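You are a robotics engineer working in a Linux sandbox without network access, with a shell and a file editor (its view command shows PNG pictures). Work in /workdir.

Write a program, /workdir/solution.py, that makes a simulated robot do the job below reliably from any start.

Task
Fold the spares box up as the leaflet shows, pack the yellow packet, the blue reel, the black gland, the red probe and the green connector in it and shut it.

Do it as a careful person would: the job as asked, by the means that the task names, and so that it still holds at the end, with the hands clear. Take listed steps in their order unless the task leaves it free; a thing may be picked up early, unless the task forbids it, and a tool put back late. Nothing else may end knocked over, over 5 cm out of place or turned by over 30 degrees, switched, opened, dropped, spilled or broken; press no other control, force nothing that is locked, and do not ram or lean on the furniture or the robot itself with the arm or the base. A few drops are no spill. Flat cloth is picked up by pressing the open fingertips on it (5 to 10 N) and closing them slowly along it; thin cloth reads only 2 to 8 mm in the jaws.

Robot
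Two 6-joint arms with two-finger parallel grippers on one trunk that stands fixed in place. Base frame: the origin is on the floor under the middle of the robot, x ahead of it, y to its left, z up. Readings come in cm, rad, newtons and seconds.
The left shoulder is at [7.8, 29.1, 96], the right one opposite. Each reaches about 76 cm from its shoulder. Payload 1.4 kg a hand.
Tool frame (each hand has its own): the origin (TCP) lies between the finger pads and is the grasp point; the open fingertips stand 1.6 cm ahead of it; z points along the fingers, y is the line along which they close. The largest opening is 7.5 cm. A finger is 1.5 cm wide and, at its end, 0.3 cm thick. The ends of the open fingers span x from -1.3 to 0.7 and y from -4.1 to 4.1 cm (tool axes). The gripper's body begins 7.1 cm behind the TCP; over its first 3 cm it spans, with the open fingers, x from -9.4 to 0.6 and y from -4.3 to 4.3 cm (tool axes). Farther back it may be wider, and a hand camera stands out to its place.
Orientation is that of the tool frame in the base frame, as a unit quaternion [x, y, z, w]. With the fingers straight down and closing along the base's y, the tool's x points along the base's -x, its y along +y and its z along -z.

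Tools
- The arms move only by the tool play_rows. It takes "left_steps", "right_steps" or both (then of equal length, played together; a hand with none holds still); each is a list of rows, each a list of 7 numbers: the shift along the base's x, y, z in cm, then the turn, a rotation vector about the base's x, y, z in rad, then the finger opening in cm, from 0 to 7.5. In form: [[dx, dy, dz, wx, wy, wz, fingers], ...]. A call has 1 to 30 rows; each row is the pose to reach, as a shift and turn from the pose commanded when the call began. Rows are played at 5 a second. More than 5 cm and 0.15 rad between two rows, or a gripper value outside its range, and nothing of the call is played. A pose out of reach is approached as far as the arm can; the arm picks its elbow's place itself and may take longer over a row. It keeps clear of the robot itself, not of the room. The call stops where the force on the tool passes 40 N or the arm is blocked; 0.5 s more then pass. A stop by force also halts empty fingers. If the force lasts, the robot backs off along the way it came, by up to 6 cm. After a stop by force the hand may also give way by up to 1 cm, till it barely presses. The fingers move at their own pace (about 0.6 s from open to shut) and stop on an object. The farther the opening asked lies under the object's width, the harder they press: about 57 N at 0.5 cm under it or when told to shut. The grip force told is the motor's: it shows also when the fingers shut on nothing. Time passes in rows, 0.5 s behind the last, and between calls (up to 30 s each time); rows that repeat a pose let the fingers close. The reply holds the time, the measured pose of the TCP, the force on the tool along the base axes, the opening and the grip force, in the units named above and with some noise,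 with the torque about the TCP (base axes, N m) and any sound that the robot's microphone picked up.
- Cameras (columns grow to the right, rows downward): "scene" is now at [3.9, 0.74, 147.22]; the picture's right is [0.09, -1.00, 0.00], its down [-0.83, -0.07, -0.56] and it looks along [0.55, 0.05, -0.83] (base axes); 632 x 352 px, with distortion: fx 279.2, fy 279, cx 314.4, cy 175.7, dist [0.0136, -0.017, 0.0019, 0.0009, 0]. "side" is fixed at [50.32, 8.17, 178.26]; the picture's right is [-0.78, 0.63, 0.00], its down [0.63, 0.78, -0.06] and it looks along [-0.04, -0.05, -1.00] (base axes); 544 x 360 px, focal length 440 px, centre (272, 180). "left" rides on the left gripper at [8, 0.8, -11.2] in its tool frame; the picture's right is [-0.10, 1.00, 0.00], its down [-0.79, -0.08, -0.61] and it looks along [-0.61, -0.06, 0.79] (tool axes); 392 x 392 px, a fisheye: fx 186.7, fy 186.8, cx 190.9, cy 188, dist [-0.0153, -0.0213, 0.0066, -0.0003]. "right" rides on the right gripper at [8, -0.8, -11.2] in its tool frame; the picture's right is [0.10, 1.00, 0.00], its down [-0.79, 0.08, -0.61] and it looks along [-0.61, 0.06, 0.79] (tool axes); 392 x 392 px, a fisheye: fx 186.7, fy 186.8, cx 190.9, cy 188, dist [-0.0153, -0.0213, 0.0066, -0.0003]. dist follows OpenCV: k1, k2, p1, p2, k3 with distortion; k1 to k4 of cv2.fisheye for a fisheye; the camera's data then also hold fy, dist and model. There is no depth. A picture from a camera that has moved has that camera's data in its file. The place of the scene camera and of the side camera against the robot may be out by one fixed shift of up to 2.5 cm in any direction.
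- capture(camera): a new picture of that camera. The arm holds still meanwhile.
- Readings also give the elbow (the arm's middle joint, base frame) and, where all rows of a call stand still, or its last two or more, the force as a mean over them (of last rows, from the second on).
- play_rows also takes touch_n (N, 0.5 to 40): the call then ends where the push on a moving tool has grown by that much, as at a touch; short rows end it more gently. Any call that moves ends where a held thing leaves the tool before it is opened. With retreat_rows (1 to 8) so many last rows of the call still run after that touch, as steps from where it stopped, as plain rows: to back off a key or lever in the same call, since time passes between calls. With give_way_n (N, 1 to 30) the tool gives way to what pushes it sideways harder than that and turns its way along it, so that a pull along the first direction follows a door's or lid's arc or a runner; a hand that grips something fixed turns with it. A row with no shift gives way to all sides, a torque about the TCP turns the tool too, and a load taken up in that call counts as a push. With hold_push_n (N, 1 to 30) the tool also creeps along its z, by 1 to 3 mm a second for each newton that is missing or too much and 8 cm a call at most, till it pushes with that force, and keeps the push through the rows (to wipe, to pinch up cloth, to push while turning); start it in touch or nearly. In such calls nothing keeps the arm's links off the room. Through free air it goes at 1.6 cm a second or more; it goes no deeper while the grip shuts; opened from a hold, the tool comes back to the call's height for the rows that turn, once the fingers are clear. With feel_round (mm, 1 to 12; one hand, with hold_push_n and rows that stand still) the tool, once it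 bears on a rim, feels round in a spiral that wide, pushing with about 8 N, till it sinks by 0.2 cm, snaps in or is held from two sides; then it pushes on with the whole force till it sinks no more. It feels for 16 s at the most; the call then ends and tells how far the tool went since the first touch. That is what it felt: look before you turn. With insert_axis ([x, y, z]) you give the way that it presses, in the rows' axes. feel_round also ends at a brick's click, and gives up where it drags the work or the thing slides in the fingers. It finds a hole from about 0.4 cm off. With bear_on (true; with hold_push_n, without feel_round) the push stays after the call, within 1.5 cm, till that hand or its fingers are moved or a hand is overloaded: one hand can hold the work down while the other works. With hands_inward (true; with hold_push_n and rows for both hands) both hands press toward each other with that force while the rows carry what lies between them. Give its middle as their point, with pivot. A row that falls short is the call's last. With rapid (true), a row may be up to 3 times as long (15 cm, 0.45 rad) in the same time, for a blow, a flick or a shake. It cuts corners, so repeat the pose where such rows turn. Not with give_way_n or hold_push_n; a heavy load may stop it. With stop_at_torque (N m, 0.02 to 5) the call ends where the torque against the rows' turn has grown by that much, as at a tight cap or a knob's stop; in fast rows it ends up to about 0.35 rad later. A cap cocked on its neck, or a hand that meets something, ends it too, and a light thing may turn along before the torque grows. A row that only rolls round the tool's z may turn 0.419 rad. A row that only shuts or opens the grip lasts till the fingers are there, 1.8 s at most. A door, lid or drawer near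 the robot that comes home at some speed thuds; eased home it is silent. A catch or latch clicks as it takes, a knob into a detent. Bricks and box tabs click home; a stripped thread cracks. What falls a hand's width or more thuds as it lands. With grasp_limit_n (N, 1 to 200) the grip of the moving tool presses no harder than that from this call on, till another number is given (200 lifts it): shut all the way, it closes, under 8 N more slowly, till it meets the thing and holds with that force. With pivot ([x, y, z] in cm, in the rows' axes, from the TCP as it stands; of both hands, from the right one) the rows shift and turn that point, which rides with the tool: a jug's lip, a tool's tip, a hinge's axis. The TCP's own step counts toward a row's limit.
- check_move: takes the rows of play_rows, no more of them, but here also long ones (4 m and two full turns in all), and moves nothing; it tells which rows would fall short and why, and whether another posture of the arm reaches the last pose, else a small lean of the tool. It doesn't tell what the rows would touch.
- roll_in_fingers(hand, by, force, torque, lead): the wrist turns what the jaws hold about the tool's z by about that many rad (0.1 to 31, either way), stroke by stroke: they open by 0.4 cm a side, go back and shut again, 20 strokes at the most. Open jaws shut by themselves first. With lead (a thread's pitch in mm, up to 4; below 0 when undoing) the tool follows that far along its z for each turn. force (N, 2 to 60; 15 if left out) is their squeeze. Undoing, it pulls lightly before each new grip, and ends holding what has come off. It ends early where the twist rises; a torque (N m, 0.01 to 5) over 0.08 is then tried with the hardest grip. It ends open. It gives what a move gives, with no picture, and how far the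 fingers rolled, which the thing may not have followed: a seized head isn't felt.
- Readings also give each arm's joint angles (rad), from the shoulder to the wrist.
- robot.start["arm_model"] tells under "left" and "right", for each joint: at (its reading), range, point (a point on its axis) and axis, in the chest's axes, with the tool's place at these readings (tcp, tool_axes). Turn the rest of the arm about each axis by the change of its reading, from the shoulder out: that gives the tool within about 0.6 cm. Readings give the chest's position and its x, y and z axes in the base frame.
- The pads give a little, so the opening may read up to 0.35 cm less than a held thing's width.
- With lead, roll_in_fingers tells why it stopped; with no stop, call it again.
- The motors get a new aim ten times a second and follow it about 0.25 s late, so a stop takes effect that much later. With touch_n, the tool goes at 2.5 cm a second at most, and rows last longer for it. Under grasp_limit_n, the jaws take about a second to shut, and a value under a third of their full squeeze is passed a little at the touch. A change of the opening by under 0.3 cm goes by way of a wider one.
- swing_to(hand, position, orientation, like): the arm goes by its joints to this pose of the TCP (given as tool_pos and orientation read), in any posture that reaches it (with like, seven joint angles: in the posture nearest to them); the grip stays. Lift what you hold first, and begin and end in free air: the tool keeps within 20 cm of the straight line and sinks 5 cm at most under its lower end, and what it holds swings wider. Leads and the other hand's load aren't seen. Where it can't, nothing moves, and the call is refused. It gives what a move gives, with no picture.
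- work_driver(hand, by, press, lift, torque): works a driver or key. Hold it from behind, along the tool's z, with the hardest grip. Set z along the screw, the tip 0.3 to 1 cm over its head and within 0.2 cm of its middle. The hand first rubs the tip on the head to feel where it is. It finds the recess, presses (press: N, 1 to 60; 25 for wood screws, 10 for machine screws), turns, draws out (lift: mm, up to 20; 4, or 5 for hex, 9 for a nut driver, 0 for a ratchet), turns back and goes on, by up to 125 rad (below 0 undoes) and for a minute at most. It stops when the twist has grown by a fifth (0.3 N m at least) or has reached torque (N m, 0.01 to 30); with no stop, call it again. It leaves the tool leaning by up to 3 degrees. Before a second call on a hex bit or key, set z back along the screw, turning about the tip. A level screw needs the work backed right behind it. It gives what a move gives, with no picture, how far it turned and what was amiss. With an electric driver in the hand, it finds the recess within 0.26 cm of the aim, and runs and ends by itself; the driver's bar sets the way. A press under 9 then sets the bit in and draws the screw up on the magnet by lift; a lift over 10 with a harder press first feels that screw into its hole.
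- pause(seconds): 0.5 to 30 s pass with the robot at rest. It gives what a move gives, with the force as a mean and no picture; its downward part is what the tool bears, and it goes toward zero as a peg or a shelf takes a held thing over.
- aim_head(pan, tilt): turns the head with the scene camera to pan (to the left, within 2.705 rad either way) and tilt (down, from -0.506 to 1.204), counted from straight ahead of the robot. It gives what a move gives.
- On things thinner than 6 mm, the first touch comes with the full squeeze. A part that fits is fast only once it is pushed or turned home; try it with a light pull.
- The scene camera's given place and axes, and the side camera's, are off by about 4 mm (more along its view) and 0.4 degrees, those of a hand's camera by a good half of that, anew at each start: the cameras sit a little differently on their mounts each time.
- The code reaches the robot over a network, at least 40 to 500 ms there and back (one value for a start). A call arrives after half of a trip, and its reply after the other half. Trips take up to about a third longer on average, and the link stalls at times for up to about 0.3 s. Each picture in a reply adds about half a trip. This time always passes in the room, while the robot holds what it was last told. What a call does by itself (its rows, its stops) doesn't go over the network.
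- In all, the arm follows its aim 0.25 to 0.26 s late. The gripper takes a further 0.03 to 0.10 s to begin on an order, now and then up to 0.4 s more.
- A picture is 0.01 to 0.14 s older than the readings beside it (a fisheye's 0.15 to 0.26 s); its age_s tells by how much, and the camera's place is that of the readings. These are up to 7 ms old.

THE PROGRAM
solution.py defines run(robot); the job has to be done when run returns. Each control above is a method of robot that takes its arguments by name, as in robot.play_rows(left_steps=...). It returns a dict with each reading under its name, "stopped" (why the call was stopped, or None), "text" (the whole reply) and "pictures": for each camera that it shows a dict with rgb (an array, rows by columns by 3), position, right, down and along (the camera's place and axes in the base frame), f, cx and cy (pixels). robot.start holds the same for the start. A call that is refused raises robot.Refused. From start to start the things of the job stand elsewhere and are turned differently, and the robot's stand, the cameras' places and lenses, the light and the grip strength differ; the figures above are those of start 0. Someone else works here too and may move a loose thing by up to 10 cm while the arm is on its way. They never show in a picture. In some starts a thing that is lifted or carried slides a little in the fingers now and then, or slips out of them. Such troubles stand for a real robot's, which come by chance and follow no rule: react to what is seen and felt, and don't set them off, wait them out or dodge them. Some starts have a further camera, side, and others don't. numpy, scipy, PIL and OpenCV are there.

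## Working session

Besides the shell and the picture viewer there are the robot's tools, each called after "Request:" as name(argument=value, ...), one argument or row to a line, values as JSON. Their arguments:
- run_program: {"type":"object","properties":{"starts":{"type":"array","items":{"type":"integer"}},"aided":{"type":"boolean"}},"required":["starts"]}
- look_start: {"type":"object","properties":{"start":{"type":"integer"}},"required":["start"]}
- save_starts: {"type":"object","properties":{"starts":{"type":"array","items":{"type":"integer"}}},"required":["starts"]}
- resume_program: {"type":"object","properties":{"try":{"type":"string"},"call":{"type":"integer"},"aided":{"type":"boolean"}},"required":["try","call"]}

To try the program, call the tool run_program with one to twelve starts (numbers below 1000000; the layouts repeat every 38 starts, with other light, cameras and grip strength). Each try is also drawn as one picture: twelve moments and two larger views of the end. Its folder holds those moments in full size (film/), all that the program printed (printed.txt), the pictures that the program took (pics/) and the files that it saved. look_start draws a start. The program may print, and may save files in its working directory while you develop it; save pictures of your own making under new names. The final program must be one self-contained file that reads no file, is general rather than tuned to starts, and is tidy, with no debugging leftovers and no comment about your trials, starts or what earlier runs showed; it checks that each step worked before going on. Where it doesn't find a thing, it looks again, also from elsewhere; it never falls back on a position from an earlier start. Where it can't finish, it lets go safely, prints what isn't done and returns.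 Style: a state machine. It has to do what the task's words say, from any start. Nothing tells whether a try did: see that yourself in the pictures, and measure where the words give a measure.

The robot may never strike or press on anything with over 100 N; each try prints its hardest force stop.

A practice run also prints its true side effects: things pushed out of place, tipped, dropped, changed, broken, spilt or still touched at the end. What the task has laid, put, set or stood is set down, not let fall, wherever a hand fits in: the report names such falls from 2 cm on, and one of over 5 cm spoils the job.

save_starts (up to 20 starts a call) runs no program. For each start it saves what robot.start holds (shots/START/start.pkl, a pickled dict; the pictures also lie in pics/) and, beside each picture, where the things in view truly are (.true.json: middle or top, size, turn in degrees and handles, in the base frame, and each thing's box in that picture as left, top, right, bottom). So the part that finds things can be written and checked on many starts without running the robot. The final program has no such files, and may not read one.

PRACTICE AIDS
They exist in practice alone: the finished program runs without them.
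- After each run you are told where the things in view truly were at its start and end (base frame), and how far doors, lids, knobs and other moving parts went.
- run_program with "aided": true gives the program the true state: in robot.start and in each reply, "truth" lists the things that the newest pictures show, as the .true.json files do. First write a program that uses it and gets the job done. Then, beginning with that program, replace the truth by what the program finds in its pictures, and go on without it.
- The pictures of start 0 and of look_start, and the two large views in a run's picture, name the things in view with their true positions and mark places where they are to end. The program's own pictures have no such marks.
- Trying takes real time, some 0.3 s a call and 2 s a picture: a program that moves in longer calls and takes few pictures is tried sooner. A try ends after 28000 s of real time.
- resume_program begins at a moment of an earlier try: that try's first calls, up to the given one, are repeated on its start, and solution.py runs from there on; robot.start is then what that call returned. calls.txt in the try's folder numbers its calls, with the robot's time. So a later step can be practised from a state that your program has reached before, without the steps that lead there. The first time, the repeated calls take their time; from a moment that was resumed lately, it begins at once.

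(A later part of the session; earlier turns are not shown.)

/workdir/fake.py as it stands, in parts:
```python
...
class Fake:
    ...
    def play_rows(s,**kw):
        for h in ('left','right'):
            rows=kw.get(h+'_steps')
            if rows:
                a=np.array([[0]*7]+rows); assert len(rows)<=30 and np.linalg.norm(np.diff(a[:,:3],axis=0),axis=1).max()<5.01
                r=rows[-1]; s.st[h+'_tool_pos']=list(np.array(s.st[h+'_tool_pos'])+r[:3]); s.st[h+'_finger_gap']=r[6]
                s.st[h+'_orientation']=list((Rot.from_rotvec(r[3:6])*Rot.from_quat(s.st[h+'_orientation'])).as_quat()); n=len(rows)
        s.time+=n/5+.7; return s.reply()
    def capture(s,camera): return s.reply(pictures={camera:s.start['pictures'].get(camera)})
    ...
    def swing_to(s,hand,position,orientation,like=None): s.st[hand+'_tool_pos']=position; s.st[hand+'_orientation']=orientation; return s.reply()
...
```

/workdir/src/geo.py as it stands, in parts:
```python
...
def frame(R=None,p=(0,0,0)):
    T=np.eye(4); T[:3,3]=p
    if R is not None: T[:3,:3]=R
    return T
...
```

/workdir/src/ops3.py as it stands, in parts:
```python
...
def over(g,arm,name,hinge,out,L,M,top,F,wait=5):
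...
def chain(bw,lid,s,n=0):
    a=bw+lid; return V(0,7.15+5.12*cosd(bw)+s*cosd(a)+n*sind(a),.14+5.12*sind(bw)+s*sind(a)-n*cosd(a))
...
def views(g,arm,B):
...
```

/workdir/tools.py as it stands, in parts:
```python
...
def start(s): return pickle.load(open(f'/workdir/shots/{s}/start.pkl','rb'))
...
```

View /workdir/v/a.png

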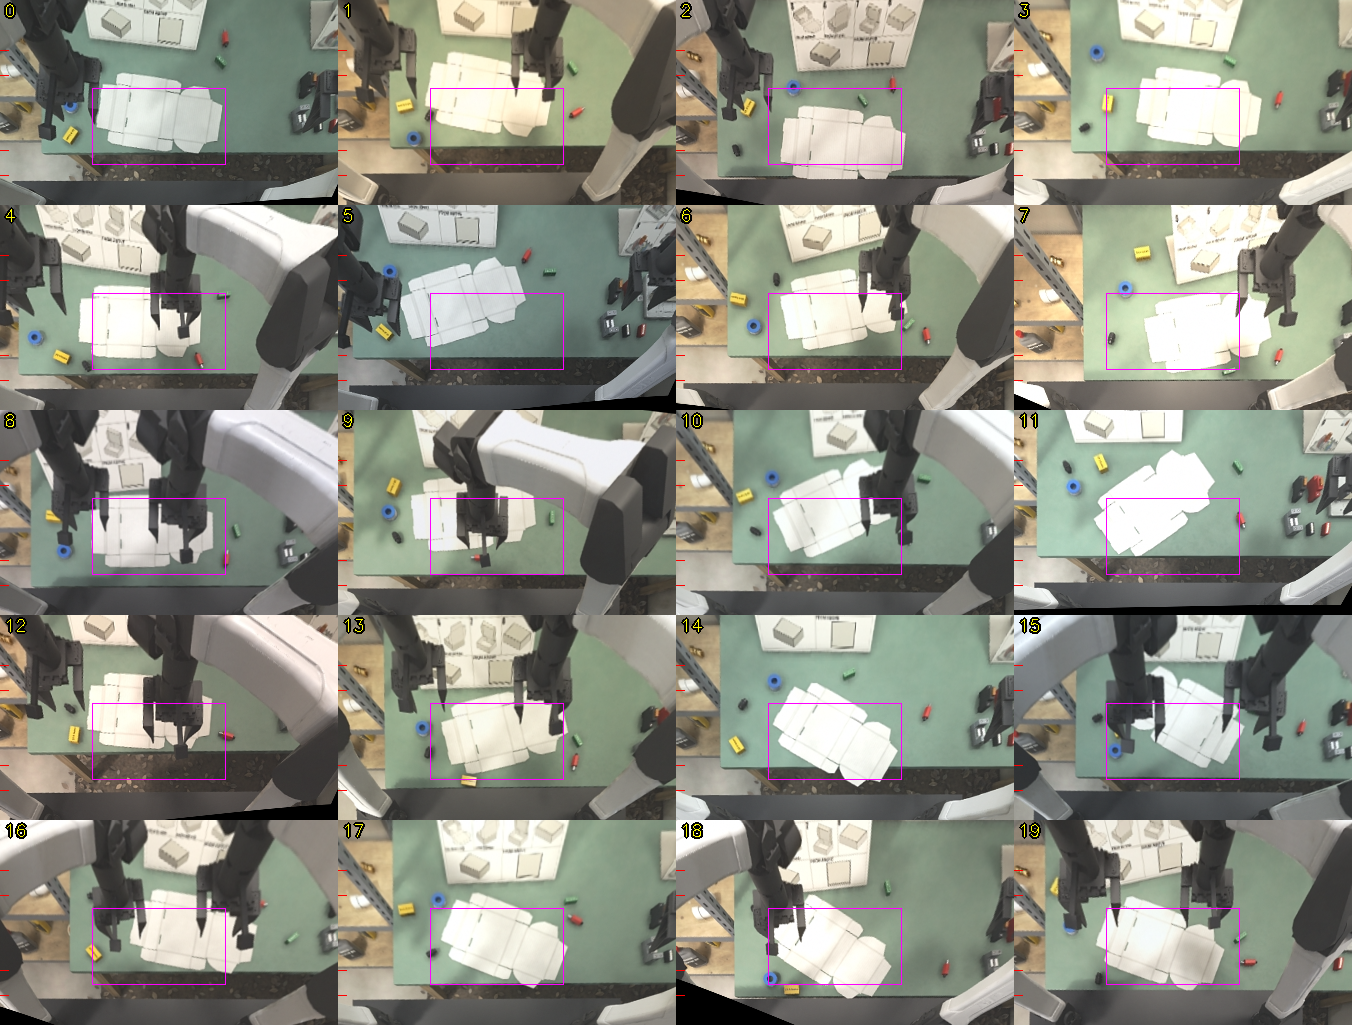

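```bash
cd /workdir && cat > an16.py <<'E'
import sys; sys.path.insert(0,'src')
from tools import *; from rig import *
for st in (7,):
    D=pickle.load(open('runs/055_start%d/views.pkl'%st,'rb')); out=''
    for k,h,s in D:
        if k!='touch': continue
        T=frame(Rot.from_quat(s[h+'_orientation']).as_matrix(),s[h+'_tool_pos']); p=app(T,TIP)
        out+='%.2f/%.0f '%(p[2],s[h+'_force'][2])
        if s[h+'_force'][2]>10: print(h,out,p); out=''
    print(out)
    print({k:(v if k!='rgb' else v.shape) for k,v in D[1][1].items()})
P=np.array([[*start(s)['left_tool_pos'],*start(s)['right_tool_pos'],*start(s)['head pan, tilt']] for s in range(38)]); print(P.min(0),P.max(0))
print([ (s,start(s)['pictures']['scene']['rgb'].shape[:2],round(start(s)['pictures']['scene']['f'])) for s in range(0,38,5)],[start(s)['pictures']['left']['rgb'].shape[0] for s in range(0,38,5)])
E
python an16.py; grep -h -i "click\|sound\|hear" runs/05*/printed.txt | head -3
```

```text
right 75.37/-1 74.83/0 74.33/1 73.95/-0 73.38/1 73.14/-0 73.08/2 73.07/3 73.04/5 73.05/5 73.00/7 74.83/1 74.30/0 73.84/-0 73.36/0 72.94/0 72.49/1 72.46/4 72.44/7 72.39/9 72.37/10  [ 38.79 -10.79  72.37]
right 74.74/1 74.33/0 73.87/-1 73.37/2 72.84/0 72.47/1 72.45/3 72.42/8 72.38/13  [ 39.69 -10.2   72.38]
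right 74.87/0 74.45/1 73.82/0 73.36/0 72.85/0 72.39/1 72.32/3 72.29/7 72.26/10  [ 41.01 -22.8   72.26]

{'position': array([ 20.49,  -5.39, 101.15]), 'right': array([ 0.58,  0.81, -0.01]), 'down': array([ 0.64, -0.45,  0.63]), 'along': array([ 0.5 , -0.37, -0.78]), 'f': 186.7, 'cx': 190.9, 'cy': 188.0, 'fy': 186.8, 'dist': array([-0.02, -0.02,  0.01, -0.  ]), 'model': 'fisheye', 'age_s': 0.243, 'rgb': (392, 392, 3)}
[ 23.13   6.37  92.89  25.91 -53.8   92.84  -0.43   0.87] [ 39.92  59.56 102.47  40.5   -0.97 101.59   0.23   1.2 ]
[(0, (352, 632), 279), (5, (352, 632), 281), (10, (352, 632), 248), (15, (352, 632), 248), (20, (352, 632), 250), (25, (352, 632), 251), (30, (352, 632), 278), (35, (352, 632), 278)] [392, 392, 392, 392, 392, 392, 392, 392]
```

```bash
mkdir -p /workdir/p && cd /workdir/p && cat > 1_geo.py <<'E'
"""Folds the spares box as its leaflet shows, packs five parts in it and shuts it.

Lengths are in cm, forces in N and angles in degrees (joints and rotation vectors in rad).
The box frame has its origin under the middle of the base, X toward the right side and Y toward the lid.
"""
import re
from collections import Counter
from dataclasses import dataclass, field, replace
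from enum import Enum
from itertools import product

import cv2
import numpy as np
from scipy.optimize import least_squares
from scipy.spatial.transform import Rotation

TABLE = 72.0
CARD = 0.28


class Stopped(Exception):
    """A move was cut short: the hands have to back off and the step be judged anew."""


class Stuck(Exception):
    """A step cannot be done."""


# ------------------------------------------------------------------ geometry

X, Y, Z = np.eye(3)


def vec(*values):
    return np.array(values, float)


def norm(v):
    return np.linalg.norm(v, axis=-1)


def unit(v):
    return v / (norm(v)[..., None] + 1e-12)


def sind(angle):
    return np.sin(np.radians(angle))


def cosd(angle):
    return np.cos(np.radians(angle))


def bearing(v):
    return np.degrees(np.arctan2(v[1], v[0]))


def wrap(angle):
    return (angle + 180) % 360 - 180


def rotation(vector):
    return cv2.Rodrigues(np.array(vector, float))[0]


def turn(axis, angle):
    return rotation(unit(axis) * np.radians(angle))


def rotvec(R):
    return Rotation.from_matrix(R).as_rotvec()


def pose(R=None, position=(0, 0, 0)):
    T = np.eye(4)
    T[:3, 3] = position
    if R is not None:
        T[:3, :3] = R
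    return T


def table_pose(x, y, yaw):
    return pose(turn(Z, yaw), (x, y, TABLE))


def inverse(T):
    return pose(T[:3, :3].T, -T[:3, :3].T @ T[:3, 3])


def apply(T, points):
    return np.asarray(points, float) @ T[:3, :3].T + T[:3, 3]


def nudge(change):
    """The pose change made of a shift and a rotation vector."""
    return pose(rotation(change[3:6]), change[:3])


def difference(A, B):
    """The shift and the rotation vector from pose A to pose B."""
    return np.r_[B[:3, 3] - A[:3, 3], rotvec(B[:3, :3] @ A[:3, :3].T)]


def blend(A, B, share):
    change = difference(A, B) * share
    return pose(rotation(change[3:]) @ A[:3, :3], A[:3, 3] + change[:3])


def tool_axes(along, closing):
    """The orientation with the fingers pointing along one direction and closing along the other."""
    z = unit(along)
    y = unit(closing - z * (closing @ z))
    return np.array([np.cross(y, z), y, z]).T


def facing(azimuth, tilt=0, lean=0):
    """Fingers down, camera behind them as seen along the azimuth; tilt lifts them forward, lean sideways."""
    return turn(Z, azimuth) @ turn(Y, -tilt) @ turn(X, lean) @ np.diag([-1.0, 1.0, -1.0])
E
cat > 2_arm.py <<'E'


# ------------------------------------------------------------------ arms

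JOINT_LOW = vec(-2.583, -1.536, 0.035, -1.536, 0.035, -2.059)
JOINT_HIGH = vec(3.019, 2.059, 3.054, 1.536, 3.107, 2.059)
SERVO_STIFFNESS = vec(80, 80, 80, 10, 10, 10)                    # N m per rad
JOINT_FLEX = np.radians([0.15, 0.04, 0.06, 0.48, 0.48, 0.48])    # rad per N m, unseen by the motors
WIDE = 7.5
TIP = vec(0.15, 0, 1.58)


def lattice(xs, ys, zs):
    return np.array(list(product(xs, ys, zs)), float)


# The hand above its fingers, as centres of small balls in the tool frame.
HAND = np.vstack([lattice((-8.4, -6.4, -4.4, -2.4, -0.4), (-3.5, -1.2, 1.2, 3.5), (-8, -10)),
                  lattice((-6.4, -2.4), (-2, 2), (-12, -14.5, -17, -19.5)),
                  lattice((7.5, 9), (-1, 1), (-11, -13)), lattice((0, 2.5, 5), (0,), (-14,)),
                  lattice((-5, -7), (0,), (-5.5,))])
HAND_AND_FINGERS = np.vstack([HAND, lattice((-0.3,), (0,), (1, -1, -3, -5)), lattice((-2.5,), (0,), (-2.5, -5))])


def finger_section(back):
    """The corners of the shut fingers that far behind their tips, from TIP."""
    half = np.interp(back, (0, 1.58, 3.58, 7.1), (0.3, 0.7, 1.3, 2.3))
    slant = np.interp(back, (0, 1.58, 4.1, 5.8, 7.1), (-0.4, -2, -4, -6, -9.5))
    return lattice((0.7, slant), (half, -half), (TIP[2] - back,)) - TIP


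FINGERS = np.vstack([finger_section(back) for back in np.arange(0, 7.1, 0.2)])


@dataclass
class Way:
    """A waypoint: the true tool pose, the opening and the force to exert at a point of the tool."""
    pose: np.ndarray
    gap: float = None
    push: np.ndarray = field(default_factory=lambda: np.zeros(3))
    at: np.ndarray = field(default_factory=TIP.copy)

    @classmethod
    def to(cls, point, R, gap=None, push=(0, 0, 0), at=TIP):
        return cls(pose(R, point - R @ at), gap, np.array(push, float), at)

    def moved(self, shift, gap=None):
        """The same waypoint, shifted and without force."""
        return Way(pose(None, shift) @ self.pose, self.gap if gap is None else gap, at=self.at)

    @property
    def point(self):
        return apply(self.pose, self.at)


class Chain:
    """The kinematics of one arm as its motors see it."""

    def __init__(self, model, side):
        moving = [0, 1, 3, 4, 5, 6]
        chest = pose(None, (0, 0, 96))
        u, _, vt = np.linalg.svd(np.array(model['tool_axes']).T)
        self.side = side
        self.shoulder = vec(6, 30 * side, 96)
        self.zero = np.array(model['at'])[moving]
        self.points = apply(chest, np.array(model['point'])[moving])
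        self.axes = unit(np.array(model['axis'])[moving])
        self.tool = chest @ pose(u @ vt, model['tcp'])

    def forward(self, q):
        """The tool pose and each joint's place and axis."""
        T, points, axes = np.eye(4), [], []
        for point, axis, angle in zip(self.points, self.axes, q - self.zero):
            points.append(apply(T, point))
            axes.append(T[:3, :3] @ axis)
            R = rotation(axis * angle)
            T = T @ pose(R, point - R @ point)
        return T @ self.tool, np.array(points), np.array(axes)

    def backward(self, T):
        """The joint angles for tool poses, and how much reach is left over."""
        x, y, z, p = (T[..., :3, k] for k in range(4))
        wrist = p - 16.63 * z - 4.4 * x - self.shoulder
        azimuth = np.arctan2(wrist[..., 1], wrist[..., 0])
        c, s = np.cos(azimuth), np.sin(azimuth)
        pitch = np.arctan2(-z[..., 2], z[..., 0] * c + z[..., 1] * s)
        pitch = np.where(pitch < -np.pi / 2, pitch + 2 * np.pi, pitch)
        out = np.hypot(wrist[..., 0], wrist[..., 1]) - 2 - 7.4 * np.cos(pitch)
        up = wrist[..., 2] + 7.4 * np.sin(pitch)
        upper, fore, span = 26.4, 25.22, np.hypot(out, up)
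        bend = np.arccos(np.clip((span ** 2 - upper ** 2 - fore ** 2) / (2 * upper * fore), -1, 1))
        shoulder = np.pi / 2 - np.arctan2(up, out) - np.arctan2(fore * np.sin(bend), upper + fore * np.cos(bend))
        elbow = bend + 0.2402
        yaw = np.arcsin(np.clip(z[..., 1] * c - z[..., 0] * s, -1, 1))
        normal = np.stack([np.sin(pitch) * c, np.sin(pitch) * s, np.cos(pitch)], -1)
        roll = np.arctan2((y * normal).sum(-1), -(x * normal).sum(-1))
        q = np.stack([-self.side * azimuth, shoulder, elbow, pitch + np.pi / 2 - shoulder - elbow,
                      np.pi / 2 + self.side * yaw, -self.side * roll], -1)
        return q, np.minimum(upper + fore - span, 15 * np.minimum(q - JOINT_LOW, JOINT_HIGH - q).min(-1))

    def torques(self, q, loads):
        """The joint torques in N m from loads given as (link, point, force)."""
        _, points, axes = self.forward(q)
        return sum((axes * np.cross(point - points, force)).sum(1) * (np.arange(6) <= link)
                   for link, point, force in loads) / 100

    def flex(self, q, push, at):
        """How far the links bend under their weight and under a push of the tool."""
        T, points, _ = self.forward(q)
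        return JOINT_FLEX * self.torques(q, [(1, points[1:3].mean(0), -14.7 * Z), (2, points[2:4].mean(0), -9.8 * Z),
                                             (3, points[4], -7.8 * Z), (5, apply(T, (-3, 0, -10)), -8.8 * Z),
                                             (5, apply(T, at), -push)])

    def displaced(self, T, q, change):
        return self.forward(q + change)[0] @ inverse(self.forward(q)[0]) @ T


class Arm:
    """One arm, moved in true poses: its calibration, its give and its friction are made up for here."""

    # The likely size of its errors: six joint offsets, the camera's mount, the shoulder's place and tilt.
    ERRORS = np.r_[np.radians([1, 1, 1, 2.5, 2.5, 2.5]), 0.3, 0.3, 0.4, np.radians([0.3] * 3), [1.5] * 3,
                   np.radians([1, 1])]

    def __init__(self, rig, name, side):
        self.rig, self.name, self.side = rig, name, side
        self.chain = Chain(rig.readings['arm_model'][name], side)
        self.set_errors(np.zeros(len(self.ERRORS)))
        self.trim = np.zeros(6)
        self.command, self.opening = self.reading(), min(WIDE, self.gap)
        self.adrift = True      # the commanded pose is only roughly known
        self.other = None

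    def set_errors(self, errors):
        shoulder = pose(None, self.chain.shoulder)
        self.offsets, self.mount = errors[:6], nudge(errors[6:12])
        self.base = shoulder @ nudge(np.r_[errors[12:], 0]) @ inverse(shoulder)

    def read(self, what):
        return self.rig.readings[f'{self.name}_{what}']

    @property
    def gap(self):
        return self.read('finger_gap')

    def reading(self):
        return pose(Rotation.from_quat(self.read('orientation')).as_matrix(), self.read('tool_pos'))

    def pose(self, push=np.zeros(3), reading=None):
        """Where the tool truly is."""
        T = self.reading() if reading is None else reading
        q = self.chain.backward(T)[0]
        return self.base @ self.chain.displaced(T, q, self.offsets + self.chain.flex(q, push, TIP))

    def joints(self, T):
        return self.chain.backward(inverse(self.base) @ T)[0]

    def aim(self, way):
        """The pose to command so that the tool comes to the waypoint and pushes as asked."""
        T, q = inverse(self.base) @ way.pose, self.joints(way.pose)
        load = self.chain.torques(q, [(5, apply(T, way.at), way.push)])
        change = self.trim - self.offsets - self.chain.flex(q, way.push, way.at) + load / SERVO_STIFFNESS
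        return self.chain.displaced(T, q, change)

    def margin(self, ways):
        """The least room left by reach, joint ranges, the robot's body, the table and the other hand."""
        poses = np.array([way.pose for way in ways])
        margin = self.chain.backward(inverse(self.base) @ poses)[1].min()
        if margin < -1:
            return margin
        margin = min(margin, self.chain.backward(np.array([self.aim(way) for way in ways]))[1].min())
        hand = np.vstack([apply(T, HAND) for T in poses])
        margin = min(margin, np.maximum(hand[:, 0] - 17.5, hand[:, 2] - 91).min(), hand[:, 2].min() - TABLE - 1.5)
        mine = np.vstack([apply(T, HAND_AND_FINGERS) for T in poses])
        return min(margin, norm(mine[:, None] - apply(self.other.pose(), HAND_AND_FINGERS)).min() - 2.5)

    def choose(self, plan, options, enough=1.5):
        """The first option whose waypoints leave enough room, or else the one that leaves most."""
        self.trim = np.zeros(6)
        best, most = None, -np.inf
        for option in options:
            margin = self.margin(plan(*option))
            if margin > most:
                best, most = option, margin
            if most >= enough:
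                break
        return best, most

    def plan(self, plan, options, enough=1.5):
        return plan(*self.choose(plan, options, enough)[0])

    def go(self, *ways, **options):
        return self.rig.move({self: ways}, **options)

    def grip(self, gap, **options):
        """Moves only the fingers."""
        return self.rig.move({self: [Way(None, gap)]}, **options)

    def settle(self, way):
        """Goes to a waypoint in free air and trims away what friction leaves."""
        self.go(way, hold=1)
        for _ in range(4):
            T = self.pose()
            if norm(apply(T, way.at) - way.point) < 0.15 and norm(difference(T, way.pose)[3:]) < 0.02:
                break
            self.trim = np.clip(self.trim + 0.8 * (self.joints(way.pose) - self.joints(T)), -0.04, 0.04)
            self.go(way, hold=1)

    def resync(self):
        """Makes the commanded pose known again; for free air."""
        self.command = T = self.reading()
        try:
            self.rig.take(self.rig.robot.swing_to(
                hand=self.name, position=T[:3, 3].tolist(), like=self.read('joint angles'),
                orientation=Rotation.from_matrix(T[:3, :3]).as_quat().tolist()))
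            self.adrift = False
        except self.rig.robot.Refused:
            pass

    def aloft(self, T, height):
        """The pose lifted to the height and tilted as far as it takes to stay in reach."""
        T = pose(None, Z * max(0, height - apply(T, TIP)[2])) @ T
        for _ in range(14):
            if self.chain.backward(inverse(self.base) @ T)[1] > 1.2:
                break
            outward = unit((T[:3, 3] - self.chain.shoulder) * (1, 1, 0))
            T = pose(rotation(np.cross(outward, Z) * 0.05) @ T[:3, :3], T[:3, 3])
        return T

    def route(self, way, height):
        """Waypoints up, across by the joints and down to the goal."""
        self.trim = np.zeros(6)
        start, end = self.aloft(self.pose(), height), self.aloft(way.pose, height)
        first, last = self.joints(start), self.joints(end)
        shares = np.linspace(0, 1, int(np.abs(last - first).max() / 0.25) + 2)[1:-1]
        between = [self.aloft(self.base @ self.chain.forward(first + (last - first) * share)[0], height)
                   for share in shares]
        return [Way(T) for T in (start, *between)] + [Way(end, way.gap), way]

    def travel(self, way, height=None):
        self.rig.travel({self: way}, height)


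class Rig:
    """The robot: its readings, its two arms and its cameras."""

    def __init__(self, robot):
        self.robot, self.readings = robot, dict(robot.start)
        self.arms = self.left, self.right = Arm(self, 'left', 1), Arm(self, 'right', -1)
        self.left.other, self.right.other = self.right, self.left
        self.head = np.eye(4)
        self.headroom = TABLE + 12      # fingertips at this height pass over all that is on the table
        self.clicks = 0

    def take(self, reply):
        self.readings.update(reply)
        self.clicks += len(re.findall('click', reply['text'].lower()))
        return reply

    def pause(self, seconds):
        self.take(self.robot.pause(seconds=seconds))

    def view(self, arm=None):
        """A new picture from a hand's camera, or else from the head's."""
        camera = arm.name if arm else 'scene'
        view = View(self.take(self.robot.capture(camera=camera))['pictures'][camera], arm)
        view.pose = self.camera_pose(view)
        return view

    def camera_pose(self, view):
        if view.arm is None:
            return view.nominal @ self.head
        return view.arm.pose(reading=view.reading) @ view.arm.mount @ inverse(view.reading) @ view.nominal

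    def travel(self, goals, height=None):
        routes = {}
        for arm, way in goals.items():
            routes[arm] = arm.route(way, height or self.headroom)
            if arm.adrift:
                arm.go(routes[arm][0], hold=1)
                arm.resync()
        self.move(routes, step=4)

    @staticmethod
    def rows(paths, step, ramp):
        """Cuts paths into rows short enough to be played: the waypoint's number and each arm's pose and opening."""
        rows, now = [], {arm: (arm.command, arm.opening) for arm in paths}
        for number in range(max(len(path) for path in paths.values())):
            goal, count = {}, 1
            for arm, path in paths.items():
                way, (T, gap) = path[min(number, len(path) - 1)], now[arm]
                goal[arm] = (T if way.pose is None else arm.aim(way), gap if way.gap is None else way.gap)
                change = difference(T, goal[arm][0])
                count = max(count, norm(change[:3]) / step, norm(change[3:]) / 0.135,
                            ramp * abs(goal[arm][1] - gap) / 0.9)
            for share in np.linspace(0, 1, int(np.ceil(count)) + 1)[1:]:
                row = {}
                for arm in paths:
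                    gap = now[arm][1] + (goal[arm][1] - now[arm][1]) * (share if ramp else 1)
                    last = rows[-1][1][arm][1] if rows else arm.opening
                    # A very small change of the opening would go by way of a wider one.
                    row[arm] = (blend(now[arm][0], goal[arm][0], share), last if abs(gap - last) < 0.33 else gap)
                rows.append((number, row))
            now = goal
        return rows

    def move(self, paths, step=3.0, hold=0, ramp=False, **options):
        """Plays the arms' paths together. Returns the number of the waypoint at which a held thing
        left the fingers, or None; raises Stopped when a hand ran into something."""
        rows = self.rows(paths, step, ramp)
        rows += rows[-1:] * hold
        for start in range(0, len(rows), 30):
            part = rows[start:start + 30]
            steps = {f'{arm.name}_steps': [[*difference(arm.command, row[arm][0]).tolist(),
                                            float(np.clip(row[arm][1], 0, WIDE))] for _, row in part] for arm in paths}
            reply = self.take(self.robot.play_rows(**steps, **options))
            for arm in paths:
                arm.command, arm.opening = part[-1][1][arm]
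                arm.adrift |= any('reach' in key for key in reply)
            if reply['stopped']:
                found = re.search(r'row (\d+)', reply['stopped'])
                number, row = part[min(int(found.group(1)), len(part)) - 1 if found else -1]
                for arm in self.arms:
                    arm.command, arm.adrift = arm.reading(), True
                    arm.opening = row[arm][1] if arm in row else arm.opening
                if 'left the tool' in reply['stopped']:
                    return number
                raise Stopped(reply['stopped'])
        return None
E
cd /workdir && python - <<'E'
import tools,numpy as np
print({tuple(np.round(tools.start(s)['chest position'],0)) for s in range(38)}); print(tools.start(0)['text'][-400:])
import pickle
D=pickle.load(open('runs/055_start7/views.pkl','rb')); print([d[2]['text'] for d in D if d[0]=='touch'][0][-700:])
E
```

```text
{(np.float64(-0.0), np.float64(0.0), np.float64(96.0))}
ight_orientation: [0.001, 1.0, -0.004, -0.001]
right_force: [-0.4, 0.1, -0.1]
right_ft_torque: [0.02, 0.0, 0.0]
right_finger_gap: 7.49
right_finger_force: 0.0
right_joint angles: [-0.531, 0.091, 0.0, 1.721, 1.325, 1.58, -0.529]
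right_elbow: [9.88, -32.25, 122.1]
chest position: [-0.01, 0.01, 96.0]
chest axes: [[1.0, -0.0004, 0.0], [0.0004, 1.0, 0.0], [0.0, 0.0, 1.0]]
head pan, tilt: [0.086, 0.983]
force: [-0.5, 0.9, -0.7]
left_ft_torque: [-0.03, 0.0, 0.03]
left_finger_gap: 0.0
left_finger_force: 42.9
left_joint angles: [0.904, 0.869, 0.0, 1.506, 0.211, 1.569, 0.005]
left_elbow: [19.85, 12.59, 113.0]
right_tool_pos: [30.38, -29.93, 93.77]
right_orientation: [0.0, 1.0, -0.004, 0.004]
right_force: [0.0, 0.6, 0.9]
right_ft_torque: [-0.02, 0.0, -0.02]
right_finger_gap: 7.47
right_finger_force: 0.0
right_joint angles: [0.007, 0.068, 0.0, 1.922, 1.145, 1.58, 0.009]
right_elbow: [9.7, -29.83, 122.28]
left joints allow a turn about the tool's z of: [2.094, -2.094]
chest position: [0.01, -0.01, 96.0]
chest axes: [[1.0, 0.0, 0.0], [0.0, 1.0, 0.0], [0.0, 0.0, 1.0]]
head pan, tilt: [-0.433, 1.168]
```

```bash
cd /workdir && ls && wc -l p/*.py src/*.py
```

```text
an1.py
an10.py
an11.py
an12.py
an13.py
an14.py
an15.py
an16.py
an2.py
an3.py
an4.py
an5.py
an6.py
an7.py
an8.py
an9.py
avg.npy
cal
e1.py
fake.py
fing.py
ov.py
p
pics
pr.sh
rect.py
runs
shots
solution.py
src
start0
tools.py
top.txt
v
var0
  118 p/1_geo.py
  329 p/2_arm.py
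   45 src/blank.py
   19 src/cam.py
  173 src/dev.py
   59 src/geo.py
  176 src/ops.py
  184 src/ops2.py
  152 src/ops3.py
  133 src/rig.py
 1388 total
```

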